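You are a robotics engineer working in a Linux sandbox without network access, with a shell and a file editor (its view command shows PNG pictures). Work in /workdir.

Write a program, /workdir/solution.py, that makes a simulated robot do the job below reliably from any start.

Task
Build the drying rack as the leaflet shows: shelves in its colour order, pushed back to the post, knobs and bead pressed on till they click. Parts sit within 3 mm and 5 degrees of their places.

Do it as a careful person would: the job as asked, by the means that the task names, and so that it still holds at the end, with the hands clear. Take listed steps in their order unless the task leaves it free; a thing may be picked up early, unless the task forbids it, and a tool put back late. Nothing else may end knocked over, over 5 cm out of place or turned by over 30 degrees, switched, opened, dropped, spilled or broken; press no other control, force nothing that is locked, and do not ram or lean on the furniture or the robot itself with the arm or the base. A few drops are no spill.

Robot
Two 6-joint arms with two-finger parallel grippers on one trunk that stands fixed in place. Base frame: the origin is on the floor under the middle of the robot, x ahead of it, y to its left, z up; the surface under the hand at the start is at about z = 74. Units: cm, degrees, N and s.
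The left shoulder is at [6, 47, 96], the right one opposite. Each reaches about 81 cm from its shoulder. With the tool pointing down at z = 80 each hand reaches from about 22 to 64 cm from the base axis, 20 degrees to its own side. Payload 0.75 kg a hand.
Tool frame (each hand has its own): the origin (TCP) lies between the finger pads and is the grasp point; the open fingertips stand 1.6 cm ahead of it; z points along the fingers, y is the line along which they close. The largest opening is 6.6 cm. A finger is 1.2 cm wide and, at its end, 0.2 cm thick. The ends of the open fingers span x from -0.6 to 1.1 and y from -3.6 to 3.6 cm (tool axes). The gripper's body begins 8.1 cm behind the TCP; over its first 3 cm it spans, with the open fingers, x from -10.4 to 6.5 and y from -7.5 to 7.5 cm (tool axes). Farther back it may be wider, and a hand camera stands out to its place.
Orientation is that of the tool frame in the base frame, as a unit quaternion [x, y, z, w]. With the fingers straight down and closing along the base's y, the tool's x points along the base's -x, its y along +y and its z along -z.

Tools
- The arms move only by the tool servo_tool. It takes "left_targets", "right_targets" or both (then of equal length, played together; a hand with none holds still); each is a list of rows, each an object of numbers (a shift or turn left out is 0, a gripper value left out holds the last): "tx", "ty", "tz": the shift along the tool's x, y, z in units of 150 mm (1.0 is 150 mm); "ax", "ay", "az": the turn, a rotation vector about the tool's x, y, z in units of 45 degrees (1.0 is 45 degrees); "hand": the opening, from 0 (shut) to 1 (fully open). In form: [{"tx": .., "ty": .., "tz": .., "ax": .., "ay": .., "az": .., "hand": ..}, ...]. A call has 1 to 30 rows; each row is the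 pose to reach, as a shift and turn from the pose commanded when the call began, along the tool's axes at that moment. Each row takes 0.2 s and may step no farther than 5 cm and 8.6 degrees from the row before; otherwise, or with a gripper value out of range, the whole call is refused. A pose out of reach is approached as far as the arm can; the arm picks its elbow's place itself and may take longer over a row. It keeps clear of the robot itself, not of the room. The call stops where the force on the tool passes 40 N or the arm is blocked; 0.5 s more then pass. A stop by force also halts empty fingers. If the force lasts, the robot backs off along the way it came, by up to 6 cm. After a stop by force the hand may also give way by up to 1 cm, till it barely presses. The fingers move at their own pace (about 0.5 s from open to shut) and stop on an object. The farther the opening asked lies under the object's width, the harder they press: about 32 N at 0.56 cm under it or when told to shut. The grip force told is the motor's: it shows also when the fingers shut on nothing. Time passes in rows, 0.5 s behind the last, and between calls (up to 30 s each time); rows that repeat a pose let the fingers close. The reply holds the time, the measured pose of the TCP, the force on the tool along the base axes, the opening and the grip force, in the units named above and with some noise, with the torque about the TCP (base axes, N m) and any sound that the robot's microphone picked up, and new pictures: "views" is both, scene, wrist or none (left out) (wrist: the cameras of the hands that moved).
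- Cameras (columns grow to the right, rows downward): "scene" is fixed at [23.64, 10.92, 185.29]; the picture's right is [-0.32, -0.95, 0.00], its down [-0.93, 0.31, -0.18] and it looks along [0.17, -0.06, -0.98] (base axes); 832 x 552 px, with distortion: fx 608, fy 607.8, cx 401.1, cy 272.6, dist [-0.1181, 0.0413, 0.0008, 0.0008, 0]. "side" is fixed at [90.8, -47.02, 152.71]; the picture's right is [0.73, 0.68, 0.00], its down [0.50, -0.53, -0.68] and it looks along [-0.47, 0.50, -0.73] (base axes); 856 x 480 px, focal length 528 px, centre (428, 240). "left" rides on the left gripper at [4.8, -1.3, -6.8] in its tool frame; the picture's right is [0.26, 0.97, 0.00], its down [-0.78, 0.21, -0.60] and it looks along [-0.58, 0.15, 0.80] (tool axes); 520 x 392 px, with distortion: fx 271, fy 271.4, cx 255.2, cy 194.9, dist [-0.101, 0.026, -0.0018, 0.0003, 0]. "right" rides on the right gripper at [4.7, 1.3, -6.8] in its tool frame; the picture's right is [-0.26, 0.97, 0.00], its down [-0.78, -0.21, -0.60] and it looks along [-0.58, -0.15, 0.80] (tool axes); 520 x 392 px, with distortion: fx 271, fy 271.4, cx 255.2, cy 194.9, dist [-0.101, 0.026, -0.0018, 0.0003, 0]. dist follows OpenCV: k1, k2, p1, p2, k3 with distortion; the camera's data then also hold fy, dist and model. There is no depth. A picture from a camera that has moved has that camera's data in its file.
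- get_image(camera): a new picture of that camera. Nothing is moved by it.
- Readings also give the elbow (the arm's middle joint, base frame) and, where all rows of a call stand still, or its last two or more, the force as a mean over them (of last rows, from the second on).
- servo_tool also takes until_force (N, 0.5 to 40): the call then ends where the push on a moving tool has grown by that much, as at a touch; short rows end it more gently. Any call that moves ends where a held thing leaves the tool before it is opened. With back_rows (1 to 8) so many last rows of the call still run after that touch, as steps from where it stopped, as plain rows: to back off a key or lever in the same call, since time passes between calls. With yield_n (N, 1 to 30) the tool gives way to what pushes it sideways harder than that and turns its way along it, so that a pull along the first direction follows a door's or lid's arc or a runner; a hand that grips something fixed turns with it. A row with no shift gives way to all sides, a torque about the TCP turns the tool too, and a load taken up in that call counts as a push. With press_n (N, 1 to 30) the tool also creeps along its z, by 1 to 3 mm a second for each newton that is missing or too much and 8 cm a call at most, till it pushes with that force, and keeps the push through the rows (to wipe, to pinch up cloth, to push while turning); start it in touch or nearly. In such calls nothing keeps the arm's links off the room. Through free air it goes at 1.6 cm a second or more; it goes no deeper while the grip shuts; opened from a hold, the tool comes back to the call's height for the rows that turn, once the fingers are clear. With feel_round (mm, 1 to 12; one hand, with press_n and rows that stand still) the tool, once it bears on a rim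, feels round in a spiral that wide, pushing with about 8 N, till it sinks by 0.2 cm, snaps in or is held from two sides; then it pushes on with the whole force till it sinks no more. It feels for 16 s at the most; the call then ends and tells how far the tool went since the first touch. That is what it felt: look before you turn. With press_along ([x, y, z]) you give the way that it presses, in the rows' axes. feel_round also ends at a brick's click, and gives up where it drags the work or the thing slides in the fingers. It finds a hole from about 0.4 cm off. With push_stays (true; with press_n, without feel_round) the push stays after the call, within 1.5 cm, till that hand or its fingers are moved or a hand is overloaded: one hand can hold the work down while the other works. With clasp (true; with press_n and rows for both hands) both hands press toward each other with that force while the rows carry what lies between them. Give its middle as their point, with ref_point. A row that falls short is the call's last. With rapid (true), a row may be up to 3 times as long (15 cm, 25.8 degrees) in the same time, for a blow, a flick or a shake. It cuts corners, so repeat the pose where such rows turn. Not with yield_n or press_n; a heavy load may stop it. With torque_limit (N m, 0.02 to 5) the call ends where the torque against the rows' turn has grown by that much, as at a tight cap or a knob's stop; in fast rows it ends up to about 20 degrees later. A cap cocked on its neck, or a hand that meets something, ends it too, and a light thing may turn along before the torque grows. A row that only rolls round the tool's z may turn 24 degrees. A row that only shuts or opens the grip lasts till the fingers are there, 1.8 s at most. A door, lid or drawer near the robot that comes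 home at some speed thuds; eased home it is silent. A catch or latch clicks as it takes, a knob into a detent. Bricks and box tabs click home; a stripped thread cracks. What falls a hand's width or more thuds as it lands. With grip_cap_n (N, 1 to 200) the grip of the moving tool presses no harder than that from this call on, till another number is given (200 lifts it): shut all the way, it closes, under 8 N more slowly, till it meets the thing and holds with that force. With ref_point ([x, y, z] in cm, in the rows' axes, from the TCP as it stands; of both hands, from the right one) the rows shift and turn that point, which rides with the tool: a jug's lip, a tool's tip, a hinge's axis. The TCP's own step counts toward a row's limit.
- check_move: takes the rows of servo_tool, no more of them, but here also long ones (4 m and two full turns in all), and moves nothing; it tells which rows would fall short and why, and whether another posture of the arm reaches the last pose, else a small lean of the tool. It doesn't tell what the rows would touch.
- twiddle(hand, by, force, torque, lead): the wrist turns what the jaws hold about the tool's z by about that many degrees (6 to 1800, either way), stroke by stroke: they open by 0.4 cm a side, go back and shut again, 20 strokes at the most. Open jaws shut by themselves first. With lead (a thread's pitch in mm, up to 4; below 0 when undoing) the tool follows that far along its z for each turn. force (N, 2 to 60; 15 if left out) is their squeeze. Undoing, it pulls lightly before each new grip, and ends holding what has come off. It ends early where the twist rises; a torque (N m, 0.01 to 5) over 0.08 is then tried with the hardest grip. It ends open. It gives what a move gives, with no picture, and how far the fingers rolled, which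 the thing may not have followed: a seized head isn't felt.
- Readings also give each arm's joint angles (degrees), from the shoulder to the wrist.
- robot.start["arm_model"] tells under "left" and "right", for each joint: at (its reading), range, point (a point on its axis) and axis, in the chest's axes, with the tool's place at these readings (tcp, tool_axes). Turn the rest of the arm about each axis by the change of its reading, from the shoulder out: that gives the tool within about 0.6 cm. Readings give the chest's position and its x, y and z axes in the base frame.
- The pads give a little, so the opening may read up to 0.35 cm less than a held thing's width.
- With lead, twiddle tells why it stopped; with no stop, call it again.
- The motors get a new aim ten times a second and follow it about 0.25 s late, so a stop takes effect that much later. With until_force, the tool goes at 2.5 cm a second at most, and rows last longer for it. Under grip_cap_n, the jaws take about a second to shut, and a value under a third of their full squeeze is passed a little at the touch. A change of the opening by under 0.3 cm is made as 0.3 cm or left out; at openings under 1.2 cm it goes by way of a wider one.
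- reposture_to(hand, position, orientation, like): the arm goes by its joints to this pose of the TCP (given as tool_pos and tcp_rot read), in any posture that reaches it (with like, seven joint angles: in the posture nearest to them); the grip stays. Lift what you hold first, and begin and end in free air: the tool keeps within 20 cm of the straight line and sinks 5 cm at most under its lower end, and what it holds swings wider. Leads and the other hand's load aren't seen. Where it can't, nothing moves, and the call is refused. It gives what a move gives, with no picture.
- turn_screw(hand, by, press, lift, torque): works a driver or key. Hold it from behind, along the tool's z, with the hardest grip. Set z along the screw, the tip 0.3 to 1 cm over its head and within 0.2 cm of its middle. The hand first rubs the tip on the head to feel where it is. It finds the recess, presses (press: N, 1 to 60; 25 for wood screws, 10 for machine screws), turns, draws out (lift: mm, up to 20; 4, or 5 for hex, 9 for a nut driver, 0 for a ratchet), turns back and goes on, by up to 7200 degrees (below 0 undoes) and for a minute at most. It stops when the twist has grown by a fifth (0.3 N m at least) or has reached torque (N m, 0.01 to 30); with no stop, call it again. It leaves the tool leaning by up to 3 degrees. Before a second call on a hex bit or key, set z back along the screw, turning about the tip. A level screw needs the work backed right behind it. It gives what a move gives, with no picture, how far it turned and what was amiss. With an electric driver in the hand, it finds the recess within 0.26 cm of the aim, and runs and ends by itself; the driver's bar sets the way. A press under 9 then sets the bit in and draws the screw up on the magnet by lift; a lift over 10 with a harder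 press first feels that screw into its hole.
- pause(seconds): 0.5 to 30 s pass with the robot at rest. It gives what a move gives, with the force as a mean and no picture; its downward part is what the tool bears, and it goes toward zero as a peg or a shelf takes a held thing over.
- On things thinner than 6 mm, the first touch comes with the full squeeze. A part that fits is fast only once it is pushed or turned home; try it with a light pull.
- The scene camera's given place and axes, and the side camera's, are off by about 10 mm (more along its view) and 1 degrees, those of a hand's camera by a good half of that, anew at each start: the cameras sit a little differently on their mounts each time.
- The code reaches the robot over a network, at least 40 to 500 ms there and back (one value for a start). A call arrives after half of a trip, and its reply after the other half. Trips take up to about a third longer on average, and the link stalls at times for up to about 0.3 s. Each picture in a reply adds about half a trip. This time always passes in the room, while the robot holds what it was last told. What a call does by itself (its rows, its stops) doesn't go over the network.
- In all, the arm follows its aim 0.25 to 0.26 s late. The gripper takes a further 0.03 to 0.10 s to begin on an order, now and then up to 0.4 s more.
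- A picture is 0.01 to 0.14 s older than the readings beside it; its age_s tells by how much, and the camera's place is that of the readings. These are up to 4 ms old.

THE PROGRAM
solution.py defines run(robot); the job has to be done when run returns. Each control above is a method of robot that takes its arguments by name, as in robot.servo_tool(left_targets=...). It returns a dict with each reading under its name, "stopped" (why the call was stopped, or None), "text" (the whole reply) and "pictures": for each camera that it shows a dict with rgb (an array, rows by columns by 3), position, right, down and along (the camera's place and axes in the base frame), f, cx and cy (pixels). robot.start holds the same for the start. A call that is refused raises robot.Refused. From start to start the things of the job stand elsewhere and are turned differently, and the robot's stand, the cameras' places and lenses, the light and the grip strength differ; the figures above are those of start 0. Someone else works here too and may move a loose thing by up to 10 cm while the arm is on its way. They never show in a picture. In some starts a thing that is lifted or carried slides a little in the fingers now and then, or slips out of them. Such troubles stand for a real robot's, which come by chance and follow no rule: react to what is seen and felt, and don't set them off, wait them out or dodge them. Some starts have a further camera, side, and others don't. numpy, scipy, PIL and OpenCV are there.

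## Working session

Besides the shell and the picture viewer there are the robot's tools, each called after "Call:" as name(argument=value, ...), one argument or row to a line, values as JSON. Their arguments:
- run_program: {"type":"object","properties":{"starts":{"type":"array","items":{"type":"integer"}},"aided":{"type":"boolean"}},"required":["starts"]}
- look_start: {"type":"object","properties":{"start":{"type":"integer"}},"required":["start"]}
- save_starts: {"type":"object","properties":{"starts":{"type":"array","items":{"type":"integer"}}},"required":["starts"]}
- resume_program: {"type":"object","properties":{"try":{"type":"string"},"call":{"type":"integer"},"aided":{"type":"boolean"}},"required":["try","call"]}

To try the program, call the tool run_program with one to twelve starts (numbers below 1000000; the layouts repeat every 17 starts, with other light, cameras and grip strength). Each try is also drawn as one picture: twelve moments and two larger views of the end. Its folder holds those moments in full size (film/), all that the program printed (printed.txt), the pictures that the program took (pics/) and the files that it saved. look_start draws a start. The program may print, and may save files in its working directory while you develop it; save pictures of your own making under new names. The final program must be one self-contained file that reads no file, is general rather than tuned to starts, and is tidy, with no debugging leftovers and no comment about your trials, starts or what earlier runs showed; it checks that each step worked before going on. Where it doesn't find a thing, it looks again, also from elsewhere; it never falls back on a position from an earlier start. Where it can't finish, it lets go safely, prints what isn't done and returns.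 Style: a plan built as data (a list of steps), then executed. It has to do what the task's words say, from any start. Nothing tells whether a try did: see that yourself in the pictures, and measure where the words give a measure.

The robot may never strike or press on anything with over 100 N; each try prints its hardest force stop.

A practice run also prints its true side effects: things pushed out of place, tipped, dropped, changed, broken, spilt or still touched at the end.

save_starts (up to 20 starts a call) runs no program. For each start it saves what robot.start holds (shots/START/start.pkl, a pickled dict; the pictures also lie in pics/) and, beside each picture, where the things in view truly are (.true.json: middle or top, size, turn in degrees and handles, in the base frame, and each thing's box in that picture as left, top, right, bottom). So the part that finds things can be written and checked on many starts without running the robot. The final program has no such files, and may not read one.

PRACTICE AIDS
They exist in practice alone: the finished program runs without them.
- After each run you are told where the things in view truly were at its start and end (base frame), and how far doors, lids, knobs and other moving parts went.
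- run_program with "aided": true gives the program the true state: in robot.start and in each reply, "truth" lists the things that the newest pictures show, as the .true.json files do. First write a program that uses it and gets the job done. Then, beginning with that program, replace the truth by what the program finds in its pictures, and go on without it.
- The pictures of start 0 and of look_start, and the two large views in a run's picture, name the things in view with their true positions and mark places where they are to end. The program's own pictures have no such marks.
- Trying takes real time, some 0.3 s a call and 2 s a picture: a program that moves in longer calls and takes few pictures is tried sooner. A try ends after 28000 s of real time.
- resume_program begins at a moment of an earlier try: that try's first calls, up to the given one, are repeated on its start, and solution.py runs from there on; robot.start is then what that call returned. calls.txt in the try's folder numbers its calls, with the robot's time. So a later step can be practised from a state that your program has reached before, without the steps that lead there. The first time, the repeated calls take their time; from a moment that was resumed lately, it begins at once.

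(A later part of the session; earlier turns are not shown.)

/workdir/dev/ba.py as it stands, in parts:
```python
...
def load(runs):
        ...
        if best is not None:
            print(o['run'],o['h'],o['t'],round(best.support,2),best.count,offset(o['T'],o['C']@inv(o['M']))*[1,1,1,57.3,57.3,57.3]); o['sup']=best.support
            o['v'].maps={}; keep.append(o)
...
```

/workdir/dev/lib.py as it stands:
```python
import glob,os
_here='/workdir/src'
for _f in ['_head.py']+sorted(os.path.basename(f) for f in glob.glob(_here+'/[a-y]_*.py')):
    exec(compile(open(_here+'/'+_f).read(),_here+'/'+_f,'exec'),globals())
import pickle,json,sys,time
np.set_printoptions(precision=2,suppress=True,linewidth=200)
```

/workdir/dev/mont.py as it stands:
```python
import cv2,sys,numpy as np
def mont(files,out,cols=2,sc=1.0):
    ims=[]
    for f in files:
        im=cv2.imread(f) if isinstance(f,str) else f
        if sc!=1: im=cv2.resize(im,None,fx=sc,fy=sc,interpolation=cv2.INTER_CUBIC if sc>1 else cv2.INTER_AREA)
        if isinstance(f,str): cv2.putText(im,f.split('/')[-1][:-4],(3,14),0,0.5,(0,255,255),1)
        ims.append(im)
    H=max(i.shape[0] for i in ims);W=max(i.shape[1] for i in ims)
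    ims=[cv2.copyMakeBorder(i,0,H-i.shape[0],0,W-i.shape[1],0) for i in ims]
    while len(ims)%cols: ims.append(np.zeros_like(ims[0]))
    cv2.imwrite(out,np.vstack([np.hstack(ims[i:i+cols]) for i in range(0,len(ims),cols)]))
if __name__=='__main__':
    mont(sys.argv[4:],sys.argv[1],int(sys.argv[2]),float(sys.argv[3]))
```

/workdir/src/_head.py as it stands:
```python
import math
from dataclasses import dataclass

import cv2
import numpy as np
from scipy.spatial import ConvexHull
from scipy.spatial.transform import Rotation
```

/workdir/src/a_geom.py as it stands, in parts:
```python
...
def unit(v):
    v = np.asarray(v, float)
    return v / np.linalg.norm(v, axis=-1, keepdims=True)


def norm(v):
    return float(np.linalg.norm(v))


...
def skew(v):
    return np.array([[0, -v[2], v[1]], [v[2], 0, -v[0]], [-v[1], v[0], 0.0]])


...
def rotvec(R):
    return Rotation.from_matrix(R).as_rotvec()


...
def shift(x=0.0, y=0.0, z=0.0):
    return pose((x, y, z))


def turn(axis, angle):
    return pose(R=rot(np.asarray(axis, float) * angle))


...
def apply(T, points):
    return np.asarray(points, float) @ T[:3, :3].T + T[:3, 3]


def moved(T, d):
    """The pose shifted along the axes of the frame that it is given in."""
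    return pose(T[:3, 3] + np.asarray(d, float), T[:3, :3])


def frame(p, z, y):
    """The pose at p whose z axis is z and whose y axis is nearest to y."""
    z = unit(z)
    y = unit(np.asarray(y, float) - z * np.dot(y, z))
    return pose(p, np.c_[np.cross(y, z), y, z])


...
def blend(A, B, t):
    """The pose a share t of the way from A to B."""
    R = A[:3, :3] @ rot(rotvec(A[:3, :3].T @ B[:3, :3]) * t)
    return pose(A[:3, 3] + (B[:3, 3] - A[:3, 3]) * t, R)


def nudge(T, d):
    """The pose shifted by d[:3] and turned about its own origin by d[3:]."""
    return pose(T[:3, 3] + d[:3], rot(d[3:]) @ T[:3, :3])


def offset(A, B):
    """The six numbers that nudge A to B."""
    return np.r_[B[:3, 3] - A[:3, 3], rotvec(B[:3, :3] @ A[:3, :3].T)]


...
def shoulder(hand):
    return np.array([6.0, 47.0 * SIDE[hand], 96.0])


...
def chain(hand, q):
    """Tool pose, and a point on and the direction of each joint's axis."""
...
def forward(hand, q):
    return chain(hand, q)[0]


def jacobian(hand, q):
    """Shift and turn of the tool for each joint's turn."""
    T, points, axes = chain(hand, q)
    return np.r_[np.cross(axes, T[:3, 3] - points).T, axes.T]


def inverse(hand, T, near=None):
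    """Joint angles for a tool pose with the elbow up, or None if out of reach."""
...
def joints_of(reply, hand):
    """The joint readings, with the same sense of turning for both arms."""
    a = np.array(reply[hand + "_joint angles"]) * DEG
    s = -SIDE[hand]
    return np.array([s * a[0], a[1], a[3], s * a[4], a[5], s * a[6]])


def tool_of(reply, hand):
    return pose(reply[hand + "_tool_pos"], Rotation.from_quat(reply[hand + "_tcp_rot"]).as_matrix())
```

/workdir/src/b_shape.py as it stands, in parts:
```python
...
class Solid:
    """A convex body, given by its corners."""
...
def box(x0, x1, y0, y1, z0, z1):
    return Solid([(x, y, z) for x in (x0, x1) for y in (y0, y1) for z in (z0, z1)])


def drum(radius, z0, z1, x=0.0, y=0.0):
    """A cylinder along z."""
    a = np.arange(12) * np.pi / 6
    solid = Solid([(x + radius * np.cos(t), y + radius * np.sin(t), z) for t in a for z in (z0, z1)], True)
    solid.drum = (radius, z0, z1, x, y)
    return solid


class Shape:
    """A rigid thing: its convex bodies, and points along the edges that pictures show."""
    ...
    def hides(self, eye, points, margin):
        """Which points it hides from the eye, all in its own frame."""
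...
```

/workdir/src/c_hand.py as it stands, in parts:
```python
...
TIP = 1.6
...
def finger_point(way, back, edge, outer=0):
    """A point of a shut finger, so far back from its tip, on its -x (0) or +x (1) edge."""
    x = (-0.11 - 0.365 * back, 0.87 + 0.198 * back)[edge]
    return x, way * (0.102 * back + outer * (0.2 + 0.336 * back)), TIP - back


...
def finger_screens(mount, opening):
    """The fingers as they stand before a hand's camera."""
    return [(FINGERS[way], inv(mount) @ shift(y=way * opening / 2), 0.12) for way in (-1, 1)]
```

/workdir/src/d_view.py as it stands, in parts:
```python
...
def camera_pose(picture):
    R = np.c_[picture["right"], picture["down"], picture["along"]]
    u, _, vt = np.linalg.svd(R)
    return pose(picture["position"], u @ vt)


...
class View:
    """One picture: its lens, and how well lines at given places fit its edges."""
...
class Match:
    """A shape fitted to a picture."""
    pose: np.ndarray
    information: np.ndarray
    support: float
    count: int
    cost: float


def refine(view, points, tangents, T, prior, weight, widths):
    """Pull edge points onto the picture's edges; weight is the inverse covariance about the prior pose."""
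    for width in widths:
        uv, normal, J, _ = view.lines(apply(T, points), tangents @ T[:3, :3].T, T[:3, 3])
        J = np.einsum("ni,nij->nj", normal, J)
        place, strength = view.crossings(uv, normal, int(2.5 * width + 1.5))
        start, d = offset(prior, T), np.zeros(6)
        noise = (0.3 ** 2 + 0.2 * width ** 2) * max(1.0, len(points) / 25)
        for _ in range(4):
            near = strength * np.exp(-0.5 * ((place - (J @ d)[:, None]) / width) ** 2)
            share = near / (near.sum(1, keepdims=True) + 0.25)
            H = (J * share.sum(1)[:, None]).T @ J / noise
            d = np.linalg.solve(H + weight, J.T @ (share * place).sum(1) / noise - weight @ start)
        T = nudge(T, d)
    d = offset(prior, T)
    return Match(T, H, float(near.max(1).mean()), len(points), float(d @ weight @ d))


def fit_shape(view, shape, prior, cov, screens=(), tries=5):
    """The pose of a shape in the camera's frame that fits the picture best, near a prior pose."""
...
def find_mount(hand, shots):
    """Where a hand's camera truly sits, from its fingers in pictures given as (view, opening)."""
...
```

View /workdir/v/a.png

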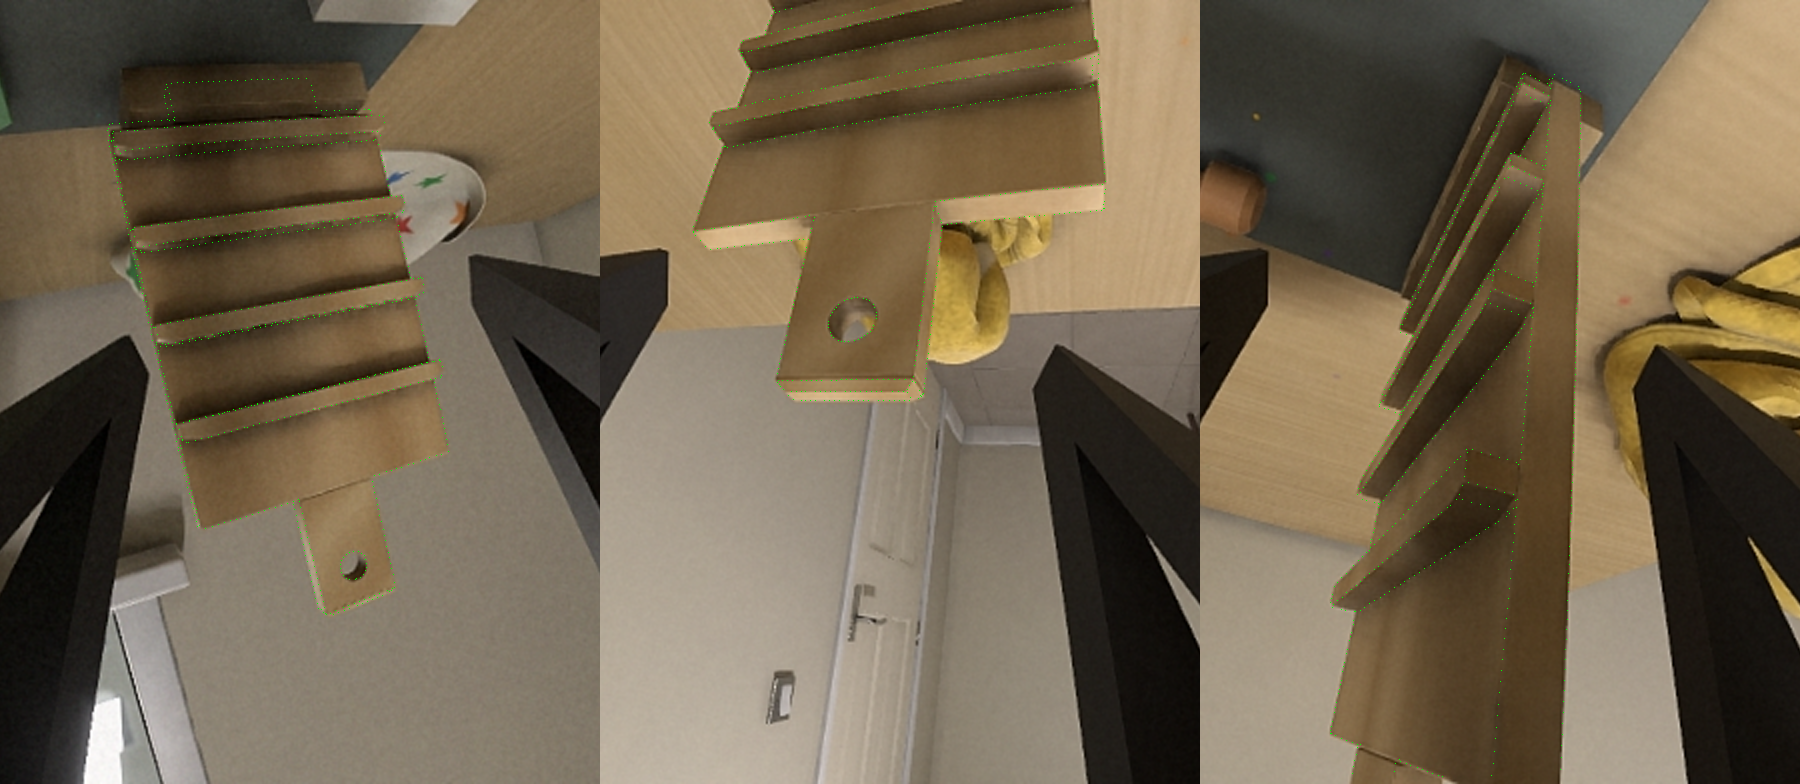

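```bash
cd /workdir/dev && cat > t12.py <<'E'
from ba import *
V=load(['004_start15']); W,D,cams=pickle.load(open('ba3.pkl','rb')); cams={(a,b,c):C for a,b,c,C in cams}
ims=[]
for o in V:
    if o['t'] in (22.9,39.6,42.5,45.3):
        im=o['v'].rgb[...,::-1].copy(); C=cams[o['run'],o['h'],o['t']]
        c={22.9:(260,130,250),39.6:(260,120,110),42.5:(260,120,110),45.3:(260,130,250)}[o['t']]
        x0,x1=max(0,c[0]-c[2]),min(520,c[0]+c[2]); y0=max(0,c[1]-c[2]//2-10); y1=y0+c[2]+10
        ims.append(cv2.resize(im[y0:y1,x0:x1],(600,312),interpolation=cv2.INTER_CUBIC))
print([ (o['h'],o['t']) for o in V][-4:])
for o in V[-2:]: ims.append(cv2.resize(np.clip(o['v'].rgb[...,::-1]*1.8,0,255).astype(np.uint8),(600,452)))
a=np.vstack([np.hstack(ims[0:2]),np.hstack(ims[2:4]),np.hstack(ims[4:6])]); cv2.imwrite('/workdir/v/a.png',a)
print([t for t in json.load(open('/workdir/shots/0/pics/000_scene.true.json'))['things'] if t['name']=='rack board'])
E
python t12.py
```

```text
[('right', 61.8), ('right', 63.3), ('right', 70.2), ('right', 74.3)]
[{'name': 'rack board', 'centre': [42.6, -26.4, 75.1], 'size': [30.0, 33.0, 2.2], 'yaw': -93.0, 'tilt': 0, 'foot_top_z': [74.0, 76.2], 'box': [458, 117, 649, 316]}]
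```

View /workdir/v/a.png

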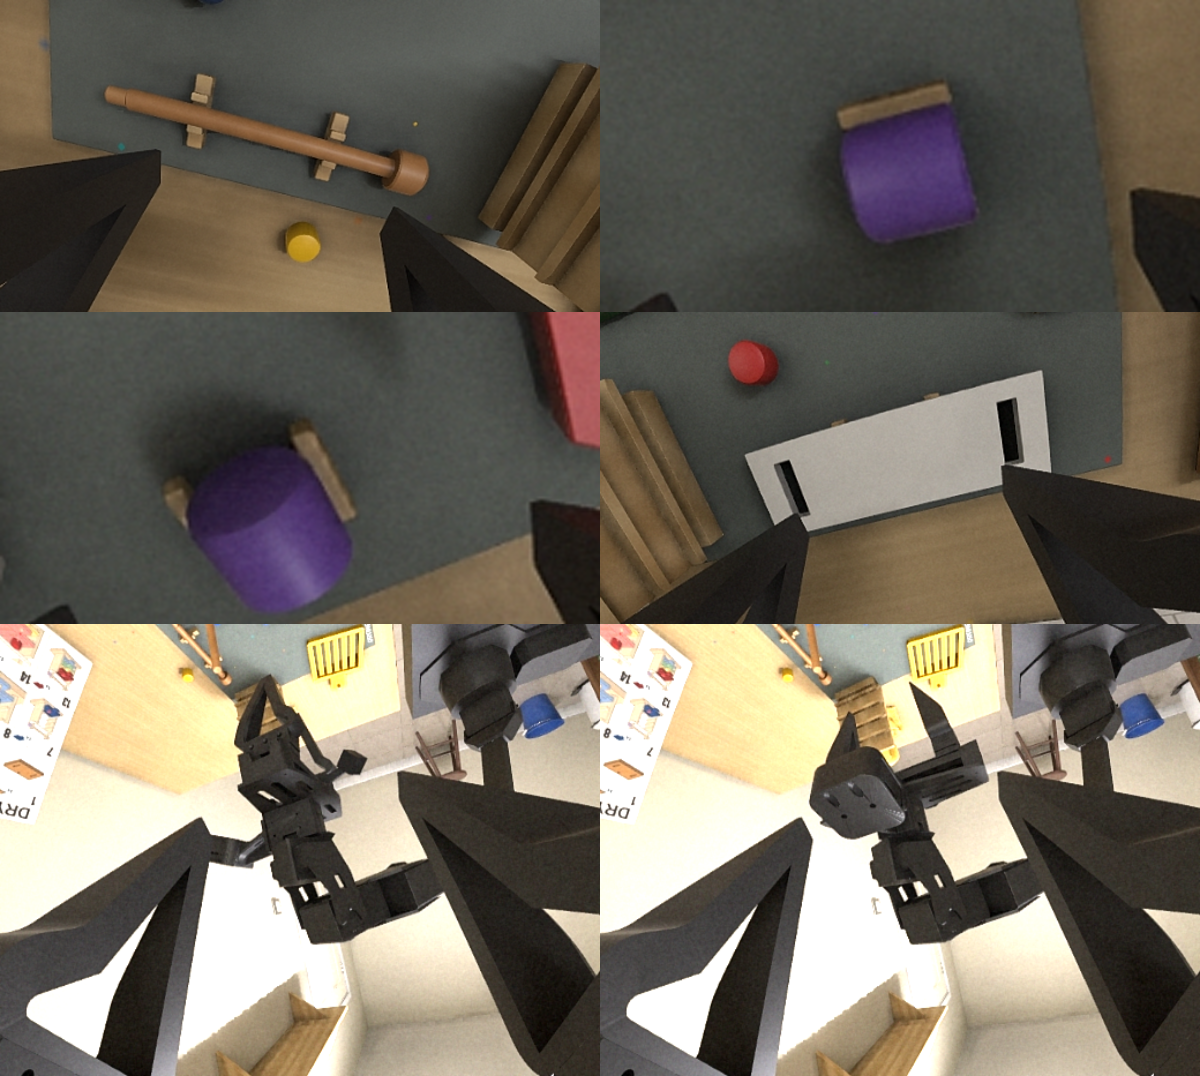

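```bash
cd /workdir && cat >> src/b_shape.py <<'E'


class Boxes:
    """A set of boxes, each with its own axes and a margin to be kept around it."""

    def __init__(self, centres, axes, halves, margins):
        self.centres, self.axes, self.halves, self.margins = centres, axes, halves, margins

    @staticmethod
    def of(*spans, margin=0.0):
        """Boxes along the axes, each given as x0, x1, y0, y1, z0, z1."""
        spans = np.array(spans, float).reshape(-1, 3, 2)
        return Boxes(spans.mean(2), np.tile(np.eye(3), (len(spans), 1, 1)),
                     np.abs(spans[..., 1] - spans[..., 0]) / 2, np.full(len(spans), margin))

    @staticmethod
    def join(sets):
        sets = [Boxes.of()] + list(sets)
        return Boxes(*[np.concatenate([getattr(s, key) for s in sets])
                       for key in ("centres", "axes", "halves", "margins")])

    def at(self, poses):
        """The boxes at one pose, or at each of several poses."""
        poses = np.reshape(poses, (-1, 4, 4))
        centres = self.centres @ poses[:, :3, :3].transpose(0, 2, 1) + poses[:, None, :3, 3]
        axes = poses[:, None, :3, :3] @ self.axes
        return Boxes(centres.reshape(-1, 3), axes.reshape(-1, 3, 3),
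                     np.tile(self.halves, (len(poses), 1)), np.tile(self.margins, len(poses)))

    def room(self, others, enough=3.0):
        """For each box, how far it is clear of the others beyond the margins, up to enough."""
        result = np.full(len(self.centres), enough)
        if not len(others.centres) or not len(result):
            return result
        local = (self.centres[None] - others.centres[:, None]) @ others.axes
        far = np.linalg.norm(np.maximum(np.abs(local) - others.halves[:, None], 0), axis=2)
        reach = np.linalg.norm(self.halves, axis=1) + self.margins + enough
        j, i = np.nonzero(far < reach + others.margins[:, None])
        a, b, t = others.halves[j], self.halves[i], local[j, i]
        R = others.axes[j].transpose(0, 2, 1) @ self.axes[i]
        size = np.abs(R)
        faces = np.maximum((np.abs(t) - a - np.einsum("nij,nj->ni", size, b)).max(1, initial=-99),
                           (np.abs(np.einsum("ni,nij->nj", t, R)) - b
                            - np.einsum("ni,nij->nj", a, size)).max(1, initial=-99))
        p, q = [1, 2, 0], [2, 0, 1]
        edges = (np.abs(t[:, q, None] * R[:, p] - t[:, p, None] * R[:, q])
                 - a[:, p, None] * size[:, q] - a[:, q, None] * size[:, p]
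                 - b[:, None, p] * size[:, :, q] - b[:, None, q] * size[:, :, p])
        sine = np.sqrt(np.maximum(1 - R * R, 1e-9))
        edges = np.where(sine > 0.02, edges / sine, -99).max((1, 2), initial=-99)
        np.minimum.at(result, i, np.maximum(faces, edges) - self.margins[i] - others.margins[j])
        return result

    def hide(self, eye, points):
        """Which of the points lie behind a box as seen from the eye."""
        start = (eye - self.centres)[:, None] @ self.axes
        way = (points - eye) @ self.axes
        way = np.where(np.abs(way) < 1e-9, 1e-9, way)
        ends = np.array([(side * self.halves[:, None] - start) / way for side in (-1, 1)])
        return (np.maximum(ends.min(0).max(2), 0) < np.minimum(ends.max(0).min(2), 1)).any(0)
E
cat >> src/c_hand.py <<'E'


def finger_boxes(opening):
    spans = []
    for near, far in ((0, 0.4), (0.4, 0.9), (0.9, 1.6), (1.6, 2.8), (2.8, 4.4), (4.4, 6.5), (6.5, 9.7)):
        low, high = finger_point(1, far, 0)[0], 2.65 if far > 4.5 else finger_point(1, far, 1)[0]
        inner, outer = finger_point(1, near, 0)[1], min(finger_point(1, far, 0, 1)[1], 3.6)
        spans += [(low, high, way * (opening / 2 + inner), way * (opening / 2 + outer), TIP - far, TIP - near)
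                  for way in (-1, 1)]
    return Boxes.of(*spans)


HAND_BODY = Boxes.of((-3.5, 3.5, -7.5, 7.5, -11.5, -8.1), (3.0, 6.5, -2.5, 2.5, -9.5, -6.4),
                     (-11.0, -3.0, -2.6, 2.6, -15.0, -8.1), (-3.3, 3.3, -3.6, 3.6, -23.0, -11.5), margin=0.5)


def link_boxes(hand, postures):
    """The upper arm and the forearm in each of the postures."""
    centres, axes = [], []
    for q in postures:
        _, points, directions = chain(hand, q)
        for a, b in ((points[1], points[2]), (points[2], points[3])):
            along = (b - a) / norm(b - a)
            centres.append((a + b) / 2)
            axes.append(np.array([skew(directions[1]) @ along, directions[1], along]).T)
    halves = np.tile([[4.5, 4.5, 18.5], [3.2, 3.5, 17.5]], (len(postures), 1))
    return Boxes(np.array(centres), np.array(axes), halves, np.full(len(centres), 1.0))
E
cat > src/e_parts.py <<'E'
# ------------------------------------------------------------------ the kit
# The rack's frame is that of its base: x to the right, y to the back, z up from the base's top.

TABLE = 74.0
BOARD = 0.6
BASE = (8.8, 7.6, 2.0)
SLOT_X, SLOT_Y, POST_Y = 6.1, -0.8, 5.63
TENON, PANEL_TOP, EAR_HOLE, EAR_TOP = 1.4, 15.2, 18.4, 20.1
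PLATE = 0.43
RAILS = [1.48 + 3.5 * level for level in range(4)]
POST = (0.59, 15.0)
POST_DEPTH = 1.4
ROD_HEAD, ROD_LENGTH, ROD_TIP = 1.7, 14.55, 1.0
SHELF_HALF, SHELF_HIGH, TONGUE_END, PEG_Y, PEG_TOP = 5.75, 0.82, -10.32, -8.84, 1.77
KNOB = (1.03, 0.9)
BEAD = (1.08, 1.0)


@dataclass
class Grip:
    """The tool's pose in a thing's frame, the width between the fingers, and how much it is disliked."""
    tool: np.ndarray
    width: float
    cost: float


@dataclass
class Kind:
    """What is known of a sort of thing; turns are the ways in which it is like itself."""
    shape: Shape
    boxes: Boxes
    grips: list = ()
    turns: list = (np.eye(4),)
    rests: list = (np.eye(4),)


def grips(point, across, way, width, tilts, cost=0.0, flips=(1, -1)):
    """Pinches whose fingertips reach a point along a way, tilted about the line between them."""
    found = []
    for tilt in tilts:
        tip = np.array(point, float) - np.multiply(way, 0.49 * abs(math.sin(tilt * DEG)))
        for flip in flips:
            tool = frame(tip, rot(np.multiply(across, tilt * DEG)) @ way, np.multiply(across, flip))
            found.append(Grip(tool @ shift(-0.38, 0, -TIP), width, cost + (tilt / 45) ** 2))
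    return found


SPINS = [turn(EZ, a * DEG) for a in range(0, 360, 15)]
LYING = turn(EX, 90 * DEG)
UPSIDE_DOWN = turn(EX, np.pi)


def base_kind():
    x, y, high = BASE
    a, b, front, back = SLOT_X - 0.483, SLOT_X + 0.483, SLOT_Y - 3.04, SLOT_Y + 3.04
    spans = [(-x, x, -y, front, -high, 0), (-x, x, back, y, -high, 0), (-a, a, front, back, -high, 0),
             (b, x, front, back, -high, 0), (-x, -b, front, back, -high, 0)]
    shape = Shape([box(*s) for s in spans], rims=[((0, POST_Y, 0), EZ, 0.615)])
    walls = [g for side in (-1, 1)
             for g in grips((side * (b + x) / 2, SLOT_Y, -1.1), EX, -EZ, x - b, range(-45, 46, 15))]
    return Kind(shape, Boxes.of((-x, x, -y, y, -high, 0)), walls, rests=[shift(z=high)])


def panel_kind(inward):
    """A side panel whose rails lie toward +x (inward 1) or -x."""
    t, face = PLATE, inward * (PLATE + 0.8)
    ear = Solid([(a * (t - c), b * (1.6 - c), z) for a in (-1, 1) for b in (-1, 1)
                 for c, z in ((0, PANEL_TOP), (0, EAR_TOP - 0.2), (0.18, EAR_TOP))])
    rails = [Solid([(x, y, top - down) for x in (inward * t, face)
                    for y, down in ((-5.5, 0.7), (-5.5, 0.3), (-4.85, 0), (5.5, 0), (5.5, 0.7))]) for top in RAILS]
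    plate, tenon = (-t, t, -5.5, 5.5, 0, PANEL_TOP), (-t, t, -2.98, 2.98, -TENON, 0)
    shape = Shape([box(*plate), box(*tenon), ear] + rails, rims=[((x, 0, EAR_HOLE), EX, 0.58) for x in (-t, t)])
    boxes = Boxes.of(plate, tenon, (-t, t, -1.6, 1.6, PANEL_TOP, EAR_TOP),
                     *[(inward * t, face, -5.5, 5.5, top - 0.7, top) for top in RAILS])
    return Kind(shape, boxes, grips((0, 0, EAR_HOLE - 1.9), EX, -EZ, 2 * t, range(-50, 51, 10)),
                rests=[shift(z=TENON)])


def post_kind():
    r, length = POST
    pinches = [g for deep, cost in ((2.4, 0.0), (1.2, 0.5))
               for g in grips((0, 0, length - deep), EX, -EZ, 2 * r, (0, 8, 16, 24, 32), cost)]
    return Kind(Shape([drum(r, 0, length)], bevel=0.1), Boxes.of((-r, r, -r, r, 0, length)), pinches, SPINS)


def yoke_kind():
    a, b, h = SLOT_X - 0.5, SLOT_X + 0.5, PLATE
    spans = [(-8, 8, -2.6, -1.64, -h, h), (-8, 8, 1.64, 2.6, -h, h), (-a, a, -1.64, 1.64, -h, h),
             (b, 8, -1.64, 1.64, -h, h), (-8, -b, -1.64, 1.64, -h, h)]
    pinches = [g for x, cost in ((0, 0.0), (4.0, 0.8))
               for g in grips((x, 0, -h - 0.25), EY, -EZ, 5.2, range(-40, 41, 10), cost)]
    return Kind(Shape([box(*s) for s in spans]), Boxes.of((-8, 8, -2.6, 2.6, -h, h)), pinches,
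                [np.eye(4), turn(EZ, np.pi), UPSIDE_DOWN, turn(EY, np.pi)], [shift(z=h)])


def rod_kind():
    """The rod lies along z, with the underside of its head at the origin."""
    shape = Shape([drum(1.055, -ROD_HEAD, 0), drum(0.47, 0, ROD_LENGTH - ROD_TIP),
                   drum(0.376, ROD_LENGTH - ROD_TIP, ROD_LENGTH)], bevel=0.1)
    boxes = Boxes.of((-1, 1, -1, 1, -ROD_HEAD, 0), (-0.47, 0.47, -0.47, 0.47, 0, ROD_LENGTH))
    return Kind(shape, boxes, grips((0, -0.7, -0.85), EX, -EY, 2.11, (0, -10, -20, -30, -40)), SPINS)


def shelf_kind():
    w, l, h = 5.555, SHELF_HALF, SHELF_HIGH
    inner = l - 0.94
    back = Solid([(a * (w - dx), l - dy, z) for a in (-1, 1) for z in (0, h)
                  for dx, dy in ((0, 0.94), (0, 0.475), (0.41, 0))])
    outline = [(1.69, -l)] + [(0.94 + 0.75 * math.cos(a), TONGUE_END + 0.75 - 0.75 * math.sin(a))
                              for a in np.arange(4) * np.pi / 6]
    solids = [box(-w, w, -l, -inner, 0, h), back, box(-w, 0.97 - w, -inner, inner, 0, h),
              box(w - 0.97, w, -inner, inner, 0, h), drum(0.39, h, PEG_TOP, 0, PEG_Y),
              Solid([(a * x, y, z) for x, y in outline for a in (-1, 1) for z in (0, h)])]
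    solids += [box(k * 1.71 - 0.54, k * 1.71 + 0.54, -inner, inner, 0, 0.33) for k in range(-2, 3)]
    boxes = Boxes.of((-w, w, -l, l, 0, h), (-1.69, 1.69, TONGUE_END, -l, 0, h),
                     (-0.39, 0.39, PEG_Y - 0.39, PEG_Y + 0.39, h, PEG_TOP))
    return Kind(Shape(solids), boxes, grips((0, -l - 1.7, 0.12), EX, -EZ, 3.38, range(-8, 41, 8)))


def knob_kind():
    """The knob stands along z with its hole below."""
    r, h = KNOB
    return Kind(Shape([drum(r, -h, h)], bevel=0.2), Boxes.of((-r, r, -r, r, -h, h)),
                grips((0, 0, 0.35 - h), EX, -EZ, 2 * r, (0, 10, 20, 30, 40, 46)), SPINS,
                [shift(z=h), shift(z=r) @ LYING, shift(z=h) @ UPSIDE_DOWN])


def bead_kind():
    """The bead's hole opens toward -z."""
    r, h = BEAD
    return Kind(Shape([drum(r, -h, h)], rims=[((0, 0, -h), EZ, 0.5)], bevel=0.2), Boxes.of((-r, r, -r, r, -h, h)),
                grips((0, -0.42, 0.1), EX, -EY, 2 * r, (0, 10, 20, 30, 40)), SPINS,
                [shift(z=r) @ LYING, shift(z=h), shift(z=h) @ UPSIDE_DOWN])


def board_kind():
    span = (-15.0, 15.0, -16.5, 16.5, 0, BOARD)
    return Kind(Shape([box(*span)]), Boxes.of(span))


COLOURS = ("blue", "green", "yellow", "red")
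SHELF_KIND, KNOB_KIND, BOARD_KIND = shelf_kind(), knob_kind(), board_kind()
KINDS = {"base": base_kind(), "left panel": panel_kind(1), "right panel": panel_kind(-1), "post": post_kind(),
         "yoke": yoke_kind(), "rod": rod_kind(), "bead": bead_kind(),
         "left board": BOARD_KIND, "right board": BOARD_KIND,
         **{c + " shelf": SHELF_KIND for c in COLOURS}, **{c + " knob": KNOB_KIND for c in COLOURS}}
E
cat > src/f_belief.py <<'E'
# ------------------------------------------------------------ what is where


def spread(cm, degrees):
    """Covariance of a pose from its standard deviations, each one number or three."""
    return np.diag(np.r_[np.ones(3) * cm, np.ones(3) * degrees * DEG] ** 2)


def twice(R):
    return np.kron(np.eye(2), R)


def lever(arm):
    """How the nudge of a frame shows at a point that rides with it, so far from its origin."""
    L = np.eye(6)
    L[:3, 3:] = -skew(arm)
    return L


class Belief:
    """A Kalman filter over the errors of both arms and the poses of cameras and things.

    Each camera and thing is a frame whose pose is kept relative to its parent: the room (None),
    a hand or another thing.
    """

    JOINT_ERRORS = np.array([1.0, 1.3, 1.5, 1.8, 2.0, 1.8, 0.4]) * DEG
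    BUILD_ERRORS = np.r_[[0.1] * 3, [0.3 * DEG] * 2, [0.2] * 3]
    DRIFT = np.r_[[0.06] * 3, [0.17 * DEG] * 3]

    def __init__(self):
        self.cov = np.zeros((0, 0))
        self.slots, self.local, self.parent, self.errors, self.joints = {}, {}, {}, {}, {}
        for hand in SIDE:
            sigma = np.r_[self.JOINT_ERRORS, self.BUILD_ERRORS, self.DRIFT]
            self.errors[hand] = np.zeros(len(sigma))
            self.reserve(hand, np.diag(sigma ** 2))

    def reserve(self, name, cov):
        if name not in self.slots:
            self.slots[name] = slice(len(self.cov), len(self.cov) + len(cov))
            self.cov = np.pad(self.cov, (0, len(cov)))
        slot = self.slots[name]
        self.cov[slot], self.cov[:, slot] = 0, 0
        self.cov[slot, slot] = cov

    def put(self, name, T, cov, parent=None):
        self.reserve(name, cov)
        self.local[name], self.parent[name] = T, parent

    def loosen(self, name, cov):
        """Allow for the thing having moved; cov is along its parent's axes."""
        self.cov[self.slots[name], self.slots[name]] += cov

    def arm_moved(self, hand, q):
        """Take new joint readings; what the model of the errors leaves out fades with the way gone."""
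        if hand in self.joints:
            kept = math.exp(-(norm((q - self.joints[hand]) * [1.5, 1.5, 1, 0.6, 0.8, 0.5]) / 0.9))
            stop = self.slots[hand].stop
            drift = slice(stop - 6, stop)
            self.errors[hand][-6:] *= kept
            self.cov[drift] *= kept
            self.cov[:, drift] *= kept
            self.cov[drift, drift] += np.diag(self.DRIFT ** 2) * (1 - kept * kept)
        self.joints[hand] = q

    def error_terms(self, hand, q):
        """How the errors turn the joints, and how the rest of them nudge the tool."""
        by_joint = np.c_[np.eye(6), np.eye(6)[2] * (math.sin(q[1] + q[2]) * 2 - 1.5)]
        T, rest = forward(hand, q), np.zeros((6, 14))
        rest[:3, :3], rest[3:, 3:5], rest[:3, 5:8], rest[:, 8:] = T[:3, :3], T[:3, :2], np.eye(3), np.eye(6)
        return by_joint, rest

    def reading_for(self, hand, T, near):
        """The joint readings at which the tool truly is at T."""
        by_joint, rest = self.error_terms(hand, near)
        errors = self.errors[hand]
        q = inverse(hand, nudge(T, -rest @ errors[7:]), near)
        return (near if q is None else q) - by_joint @ errors[:7]

    def world(self, name):
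        """The pose of a frame in the room, and its change with each number of the filter."""
        J = np.zeros((6, len(self.cov)))
        if name is None:
            return np.eye(4), J
        if name in SIDE:
            by_joint, rest = self.error_terms(name, self.joints[name])
            q = self.joints[name] + by_joint @ self.errors[name][:7]
            J[:, self.slots[name]] = np.c_[jacobian(name, q) @ by_joint, rest]
            return nudge(forward(name, q), rest @ self.errors[name][7:]), J
        P, J = self.world(self.parent[name])
        T = P @ self.local[name]
        J = lever(T[:3, 3] - P[:3, 3]) @ J
        J[:, self.slots[name]] += twice(P[:3, :3])
        return T, J

    def relative(self, origin, name):
        (A, JA), (B, JB) = self.world(origin), self.world(name)
        return inv(A) @ B, twice(A[:3, :3].T) @ (JB - lever(B[:3, 3] - A[:3, 3]) @ JA)

    def pose(self, name, origin=None):
        return self.relative(origin, name)[0]

    def doubt(self, name, origin=None):
        J = self.relative(origin, name)[1]
        return J @ self.cov @ J.T

    def attach(self, name, parent):
        """From now on the thing rides with another parent."""
        T, J = self.relative(parent, name)
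        change = np.eye(len(self.cov))
        change[self.slots[name]] = J
        self.cov = change @ self.cov @ change.T
        self.local[name], self.parent[name] = T, parent

    def learn(self, origin, name, information, pull):
        """Take a measurement of a relative pose: pull is its information times its offset from the belief."""
        J = self.relative(origin, name)[1]
        gain = self.cov @ J.T @ np.linalg.inv(np.eye(6) + information @ J @ self.cov @ J.T)
        self.cov -= gain @ information @ J @ self.cov
        self.cov = (self.cov + self.cov.T) / 2
        change = gain @ pull
        for key, slot in self.slots.items():
            if key in SIDE:
                self.errors[key] += change[slot]
            else:
                self.local[key] = nudge(self.local[key], change[slot])

    def assume(self, origin, name, T, cov):
        """Take it that the thing lies at T, as nearly as cov tells."""
        information = np.linalg.inv(cov)
        self.learn(origin, name, information, information @ offset(self.pose(name, origin), T))

    def holder(self, name):
        """The hand that the thing rides with, if any."""
        while name is not None and name not in SIDE:
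            name = self.parent[name]
        return name
E
cd dev && python -c "
from lib import *
import time
t=time.time()
a=Boxes.of((-1,1,-1,1,-1,1)); 
print(a.at([shift(3,0,0),shift(2.5,2.5,0)@turn(EZ,45*DEG),shift(1,0,0),shift(0,0,3)@turn(EX,45*DEG)]).room(a.at(turn(EY,45*DEG))))
print(a.hide(np.array([5.,0,0]),np.array([[-5.,0,0],[-5,4,0],[3,0,0]])))
for k,v in KINDS.items(): print(k,len(v.shape.points),len(v.grips),end='; ')
"
```

```text
[ 0.59  0.83 -1.41  0.17]
[ True False False]
base 1820 28; left panel 2906 22; right panel 2906 22; post 88 20; yoke 1068 36; rod 282 10; bead 199 10; left board 2120 0; right board 2120 0; blue shelf 3344 14; green shelf 3344 14; yellow shelf 3344 14; red shelf 3344 14; blue knob 152 12; green knob 152 12; yellow knob 152 12; red knob 152 12; 
```

```bash
cd /workdir && python - <<'E'
import re
p='src/b_shape.py'; s=open(p).read()
s=s[:s.index('    def hide(self, eye, points):')]+'''    def hides(self, eye, points, margin=0.0):
        """Which of the points lie behind a box as seen from the eye."""
        start = (eye - self.centres)[:, None] @ self.axes
        way = (points - eye) @ self.axes
        way = np.where(np.abs(way) < 1e-9, 1e-9, way)
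        ends = np.array([(side * (self.halves[:, None] + margin) - start) / way for side in (-1, 1)])
        return (np.maximum(ends.min(0).max(2), 0) < np.minimum(ends.max(0).min(2), 1)).any(0)
'''
open(p,'w').write(s)
p='src/d_view.py'; s=open(p).read()
s=s.replace('''    support: float
    count: int
    cost: float
''','''    support: float
    points: np.ndarray
    cost: float
''').replace("return Match(T, H, float(near.max(1).mean()), len(points), float(d @ weight @ d))","return Match(T, H, float(near.max(1).mean()), apply(T, points), float(d @ weight @ d))")
open(p,'w').write(s)
E
sed -i 's/best.count/len(best.points)/' dev/ba.py
cat > src/g_space.py <<'E'
# ------------------------------------------------------- room for the arms

FURNITURE = Boxes.join([Boxes.of((20, 110, -90, 90, 60, TABLE)),
                        Boxes.of((-40, 15, -75, 75, 60, 83.5), margin=0.8),
                        Boxes.of((-22, -8, -6, 6, 83, 190), margin=1.0)])
POSTURE_LOW = np.array([-120, -70, 22, -168, 10, -171]) * DEG
POSTURE_HIGH = np.array([120, 67, 168, 168, 120, 171]) * DEG
SAFE_GAP = 2.0


def posture(hand, T, near=None):
    """Joint angles for a tool pose, if they keep well within the joints' ranges."""
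    q = inverse(hand, T, near)
    return q if q is not None and (q > POSTURE_LOW).all() and (q < POSTURE_HIGH).all() else None


def strain(q):
    """How awkward a posture is: nearly stretched, near a limit or with the wrist nearly straight."""
    slack = np.minimum(q - POSTURE_LOW, POSTURE_HIGH - q) / (np.array([20, 12, 28, 60, 25, 15]) * DEG)
    return float(np.sum(np.maximum(1 - slack, 0) ** 2 * [1, 1, 3, 1, 2, 1.5]) + 0.15 * q[3] ** 2)


def line_postures(hand, poses, near=None):
    """The postures for tool poses that follow one another, or None if one cannot be had."""
    found = []
    for T in poses:
        near = posture(hand, T, near)
        if near is None:
            return None
        found.append(near)
    return found


def arm_boxes(hand, q, opening):
    T = forward(hand, q)
    return Boxes.join([finger_boxes(opening).at(T), HAND_BODY.at(T), link_boxes(hand, [q])])


class Space:
    """What one arm has to keep clear of.

    The fingers may touch the things in touch; load is what rides with the tool, as boxes in its frame.
    """

    def __init__(self, hand, opening, obstacles, touch=(), load=None):
        self.hand, self.fingers, self.load = hand, finger_boxes(opening), load
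        self.obstacles = Boxes.join(obstacles)
        self.all = Boxes.join([self.obstacles, *touch])

    def room(self, postures):
        """For each posture, how much room is left."""
        poses = np.array([forward(self.hand, q) for q in postures])
        sets = [(self.fingers.at(poses), self.obstacles), (HAND_BODY.at(poses), self.all),
                (link_boxes(self.hand, postures), self.all)]
        if self.load is not None:
            sets.append((self.load.at(poses), self.all))
        return np.min([boxes.room(others).reshape(len(poses), -1).min(1) for boxes, others in sets], axis=0)

    def allows(self, poses, gap=0.0, near=None):
        postures = line_postures(self.hand, poses, near)
        return postures is not None and self.room(postures).min() >= gap

    def route(self, start, goal):
        """Postures from start to goal, such that the straight joint moves between them are clear."""
        rng = np.random.default_rng(0)
        nodes = [start, goal] + [q for end in (start, goal) for q in self.ways_out(end)]
        ends = np.minimum(self.room([start, goal]), SAFE_GAP) - 0.15

        def clear(i, j):
            size = joint_way(nodes[i], nodes[j])
            t = np.linspace(0, 1, int(size / 2.0) + 3)
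            need = np.full(len(t), SAFE_GAP)
            for node, way in ((i, t), (j, 1 - t)):
                if node < 2:
                    need = np.minimum(need, ends[node] + 0.12 * size * way)
            return (self.room([nodes[i] + (nodes[j] - nodes[i]) * k for k in t]) >= need).all()

        for _ in range(4):
            nodes[2:] = [q for q, room in zip(nodes[2:], self.room(nodes[2:])) if room >= SAFE_GAP]
            path = shortest_path(nodes, lambda a, b: joint_way(a, b) + 8, clear)
            if path:
                return path
            for _ in range(16):
                q = start + (goal - start) * rng.uniform() + rng.normal(size=6) * [0.4, 0.3, 0.3, 0.3, 0.3, 0.5]
                nodes.append(np.clip(q - [0, 0.3, 0, 0, 0, 0], POSTURE_LOW, POSTURE_HIGH))
        return None

    def ways_out(self, q):
        """Postures above, behind and nearer to the shoulder than the given one."""
        T = forward(self.hand, q)
        inward = unit((shoulder(self.hand) - T[:3, 3]) * [1, 1, 0])
        steps = [EZ * 4, EZ * 10, EZ * 18 + inward * 5, -T[:3, 2] * 6, inward * 8 + EZ * 3, inward * 16 + EZ * 12]
        found = [posture(self.hand, moved(T, d), q) for d in steps]
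        raised = [np.clip(q + np.array([0, -a, a * b, 0, a * (1 - b), 0]) * DEG, POSTURE_LOW, POSTURE_HIGH)
                  for a, b in ((18, 0), (40, 0.4))]
        return [p for p in found if p is not None] + raised


def joint_way(a, b):
    """About how far the hand goes between two postures."""
    return norm((a - b) * [50, 50, 42, 22, 24, 15])


def shortest_path(nodes, length, clear):
    """The shortest chain of nodes from the first to the second whose links are clear, tested as needed."""
    lengths = np.array([[length(a, b) for a in nodes] for b in nodes])
    tested = set()
    while True:
        far, before = dijkstra(lengths, indices=0, return_predecessors=True)
        if not np.isfinite(far[1]):
            return None
        path = [1]
        while path[0]:
            path.insert(0, before[path[0]])
        for i, j in zip(path, path[1:]):
            if (i, j) not in tested:
                tested.add((i, j))
                if not clear(i, j):
                    lengths[i, j] = lengths[j, i] = np.inf
                    break
        else:
            return [nodes[i] for i in path]
E
sed -i 's/^from scipy.spatial import ConvexHull/from scipy.sparse.csgraph import dijkstra\nfrom scipy.spatial import ConvexHull/' src/_head.py
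cat > src/h_arms.py <<'E'
# ------------------------------------------------------------ moving the arms

STIFFNESS = np.array([130.0, 130.0, 110.0, 40.0, 40.0, 10.0]) * 100
PLAY = np.array([0.2, 1.0, 0.45, 0.3, 0.3, 0.3]) * DEG


class Trouble(Exception):
    """A step did not go as it should; it may be tried again."""


class Lead:
    """How far one arm's command is ahead of its joints.

    Friction holds a joint until the command leads it by its play. Lead and play are learnt from each free move.
    """

    def __init__(self):
        self.now, self.play = np.zeros(6), PLAY.copy()
        self.cov = np.zeros((6, 2, 2))
        self.cov[:, 1, 1] = (0.3 * PLAY) ** 2
        self.forget()

    def forget(self):
        self.now = np.zeros(6)
        self.cov[:, 0, 0], self.cov[:, 0, 1], self.cov[:, 1, 0] = PLAY ** 2, 0, 0

    def commands(self, q, targets):
        """The commands that take the joints through the targets, and the way each joint goes last."""
        lead, way, commands = self.now.copy(), np.zeros(6), []
        for target in targets:
            moves = np.abs(target - q) > 0.012 * DEG
            way = np.where(moves, np.sign(target - q), way)
            lead = np.where(moves, way * self.play, lead)
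            q = np.where(moves, target, q)
            commands.append(q + lead)
        return commands, way

    def learn(self, way, travel):
        self.cov[:, 0, 0] += (0.02 * DEG) ** 2 + np.minimum(0.015 * travel, 0.5 * PLAY) ** 2
        self.cov[:, 1, 1] += np.minimum(0.002 * travel, 0.1 * PLAY) ** 2
        for j in np.flatnonzero(way):
            row = np.array([1.0, -way[j]])
            gain = self.cov[j] @ row / (row @ self.cov[j] @ row + (0.04 * DEG) ** 2)
            change = gain * (way[j] * self.play[j] - self.now[j])
            self.cov[j] -= np.outer(gain, row @ self.cov[j])
            self.now[j] += change[0]
            self.play[j] = np.clip(self.play[j] + change[1], 0.2 * PLAY[j], 3 * PLAY[j])


class Arms:
    """Both arms, told where the tool is truly to be."""

    def __init__(self, robot, belief):
        self.robot, self.belief = robot, belief
        self.lead = {hand: Lead() for hand in SIDE}
        self.opening = {}
        self.read(robot.start)

    def read(self, reply):
        self.reply = reply
        for hand in SIDE:
            rough = joints_of(reply, hand)
            q = inverse(hand, tool_of(reply, hand), rough)
            q = rough if q is None or np.abs(q - rough).max() > 1.5 * DEG else q
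            if hand in self.belief.joints:
                self.lead[hand].now -= q - self.belief.joints[hand]
            self.belief.arm_moved(hand, q)
            self.opening[hand] = reply[hand + "_grip_width"]
        return reply

    def tool(self, hand):
        return self.belief.pose(hand)

    def posture(self, hand):
        q = inverse(hand, self.tool(hand), self.belief.joints[hand])
        return self.belief.joints[hand] if q is None else q

    def play(self, targets, openings=None, free=True):
        """Take the joints of one or both arms through target readings, in one call."""
        arguments, rapid, ways = {}, False, {}
        before = dict(self.belief.joints)
        for hand, path in targets.items():
            lead = self.lead[hand]
            commands, ways[hand] = lead.commands(before[hand], path)
            poses = [forward(hand, q) for q in [before[hand] + lead.now] + commands]
            rapid |= any(cm > 4.9 or angle > 8.4 * DEG for cm, angle in map(gap, poses, poses[1:]))
            steps = [inv(poses[0]) @ T for T in poses[1:]]
            rows = [dict(zip(("tx", "ty", "tz", "ax", "ay", "az"), map(float, np.r_[D[:3, 3] / 15, w / (45 * DEG)])))
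                    for D, w in zip(steps, unwrapped_turns(steps))]
            if openings and openings.get(hand) is not None:
                rows[0]["hand"] = float(np.clip(openings[hand] / OPEN, 0, 1))
            arguments[hand + "_targets"] = rows
            lead.now = commands[-1] - before[hand]
        if rapid:
            arguments["rapid"] = True
        reply = self.read(self.robot.servo_tool(**arguments))
        for hand in targets:
            if reply["stopped"] or any(key.startswith(hand) and "reach" in key for key in reply):
                self.lead[hand].forget()
            elif free:
                self.lead[hand].learn(ways[hand], np.abs(self.belief.joints[hand] - before[hand]))
        if reply["stopped"]:
            raise Trouble("the move was stopped: " + str(reply["stopped"]))
        return reply

    def readings(self, hand, poses):
        near, found = self.belief.joints[hand], []
        for T in poses:
            near = self.belief.reading_for(hand, T, near)
            found.append(near)
        return found

    def follow(self, hand, postures, opening=None, pace=1.0):
        """Go through postures by straight joint moves, easing into and out of each."""
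        path = []
        for a, b in zip(postures, postures[1:]):
            count = int(joint_way(a, b) / (5.0 * pace)) + 2
            t = np.arange(1, count + 1) / count
            path += [a + (b - a) * k for k in t - 0.08 * np.sin(2 * np.pi * t)]
        path = [self.belief.reading_for(hand, forward(hand, q), q) for q in path]
        parts = int(np.ceil(len(path) / 30))
        for part in np.array_split(np.array(path), parts):
            self.play({hand: list(part)}, {hand: opening})

    def line(self, hand, goal, step=2.0, opening=None, free=True):
        """Take the tool straight to a pose, so many cm a row."""
        start = self.tool(hand)
        cm, angle = gap(start, goal)
        count = min(30, int(max(cm / step, angle / (6 * DEG))) + 1)
        poses = [blend(start, goal, (k + 1) / count) for k in range(count)]
        return self.play({hand: self.readings(hand, poses)}, {hand: opening}, free)

    def miss(self, hand, goal, point):
        """How far a point that rides with the tool is from where it would be at the goal."""
        return apply(goal, point) - apply(self.tool(hand), point)

    def settle(self, hand, goal, point=(0, 0, TIP), within=0.04, tries=4):
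        """Correct the tool in free air until a point that rides with it is in place."""
        for _ in range(tries):
            if norm(self.miss(hand, goal, point)) < within and gap(self.tool(hand), goal)[1] < 0.4 * DEG:
                break
            self.line(hand, goal)

    def pressing(self, hand, goal, point, force):
        """Target readings with which a point of the tool presses with a force once the tool is at the goal."""
        q = self.readings(hand, [goal])[0]
        arm = goal[:3, :3] @ np.asarray(point, float)
        return q + jacobian(hand, q).T @ np.r_[force, np.cross(arm, force)] / STIFFNESS

    def grip(self, hand, opening):
        """Open or shut the fingers, and tell where they have stopped."""
        row = {"hand": float(np.clip(opening / OPEN, 0, 1))}
        self.read(self.robot.servo_tool(**{hand + "_targets": [row]}))
        return self.opening[hand]


def unwrapped_turns(steps):
    """Rotation vectors of the steps, each as near as may be to the one before."""
    last = np.zeros(3)
    for D in steps:
        w = rotvec(D[:3, :3])
        other = w * (1 - 2 * np.pi / max(norm(w), 1e-9))
        last = w if norm(w - last) <= norm(other - last) else other
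        yield last
E
cat > src/i_eyes.py <<'E'
# ------------------------------------------------------------------- seeing

SURE = 0.5
SHIFTED = spread((0.7, 0.7, 0.15), (2, 2, 7))
SLIPPED = spread(0.5, 7)


class Eyes:
    """Fits the things' shapes to pictures and tells the belief."""

    def __init__(self, robot, belief, arms):
        self.robot, self.belief, self.arms = robot, belief, arms
        for camera, picture in robot.start["pictures"].items():
            if camera in SIDE:
                mount = find_mount(camera, [(View(picture), arms.opening[camera])])[0]
                belief.put(camera + " camera", mount, spread((0.03, 0.03, 0.06), 0.25), camera)
            else:
                T = camera_pose(picture)
                axes = twice(T[:3, :3])
                belief.put(camera + " camera", T, axes @ spread((1.0, 1.0, 1.8), 1.0) @ axes.T)

    def picture(self, camera):
        return View(self.arms.read(self.robot.get_image(camera=camera))["pictures"][camera])

    def screens(self, camera, name):
        """What may stand between a camera and a thing."""
        belief, found = self.belief, []
        back = inv(belief.pose(camera + " camera"))
        for hand in SIDE:
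            if hand == camera:
                found += finger_screens(belief.local[hand + " camera"], self.arms.opening[hand])
            else:
                found.append((arm_boxes(hand, self.arms.posture(hand), self.arms.opening[hand]), back, 0.1))
        return found + [(kind.shape, back @ belief.pose(other), -0.04) for other, kind in KINDS.items()
                        if other != name and other in belief.local and kind is not BOARD_KIND]

    def look(self, camera, *names):
        """Take a picture, and tell which of the things it shows where they are thought to be, or near there."""
        view = self.picture(camera)
        return {name for name in names if self.see(camera, view, name)}

    def see(self, camera, view, name):
        """True if the thing is found, False if it is missing, None if too little of it can be seen."""
        belief, eye = self.belief, camera + " camera"
        prior, doubt = belief.pose(name, eye), belief.doubt(name, eye)
        axes = twice(belief.pose(belief.parent[name], eye)[:3, :3])
        slack = SLIPPED if belief.holder(name) else SHIFTED
        screens, best = self.screens(camera, name), None
        for cov in (doubt + spread(0.06, 0.5), doubt + axes @ slack @ axes.T):
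            match = fit_shape(view, KINDS[name].shape, prior, cov, screens)
            if match is not None and (best is None or match.support > best[0].support + 0.08):
                best = match, cov
            if best is None or best[0].support > SURE + 0.12:
                break
        if best is None:
            return None
        match, cov = best
        information, pull = self.measurement(view, match, prior, cov)
        surprise = pull @ np.linalg.lstsq(information + information @ doubt @ information, pull, rcond=1e-9)[0]
        trace("see", camera, name, view, match, prior, surprise)
        if match.support < SURE:
            return False
        if surprise > 25:
            belief.loosen(name, slack)
        belief.learn(eye, name, information, pull)
        return True

    @staticmethod
    def measurement(view, match, prior, cov):
        """What a match tells, allowing for edges that a picture shows a little beside the shape's."""
        middle = match.points.mean(0)
        size, far = match.points.std(0).sum() * 0.8, norm(middle)
        blur = (0.012 + 0.25 * far / view.focal[0]) / size
        axes = lever(match.pose[:3, 3] - middle) @ twice(frame((0, 0, 0), middle, EY)[:3, :3])
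        across = 0.008 + 0.0006 * far
        noise = axes @ spread((across, across, far * (blur + 0.001)), 0.08 + 0.6 * blur / DEG) @ axes.T
        damp = np.linalg.inv(np.eye(6) + match.information @ noise)
        pull = (match.information + np.linalg.inv(cov)) @ offset(prior, match.pose)
        return damp @ match.information, damp @ pull


def trace(*what):
    pass
E
```

```text
(no output)
```

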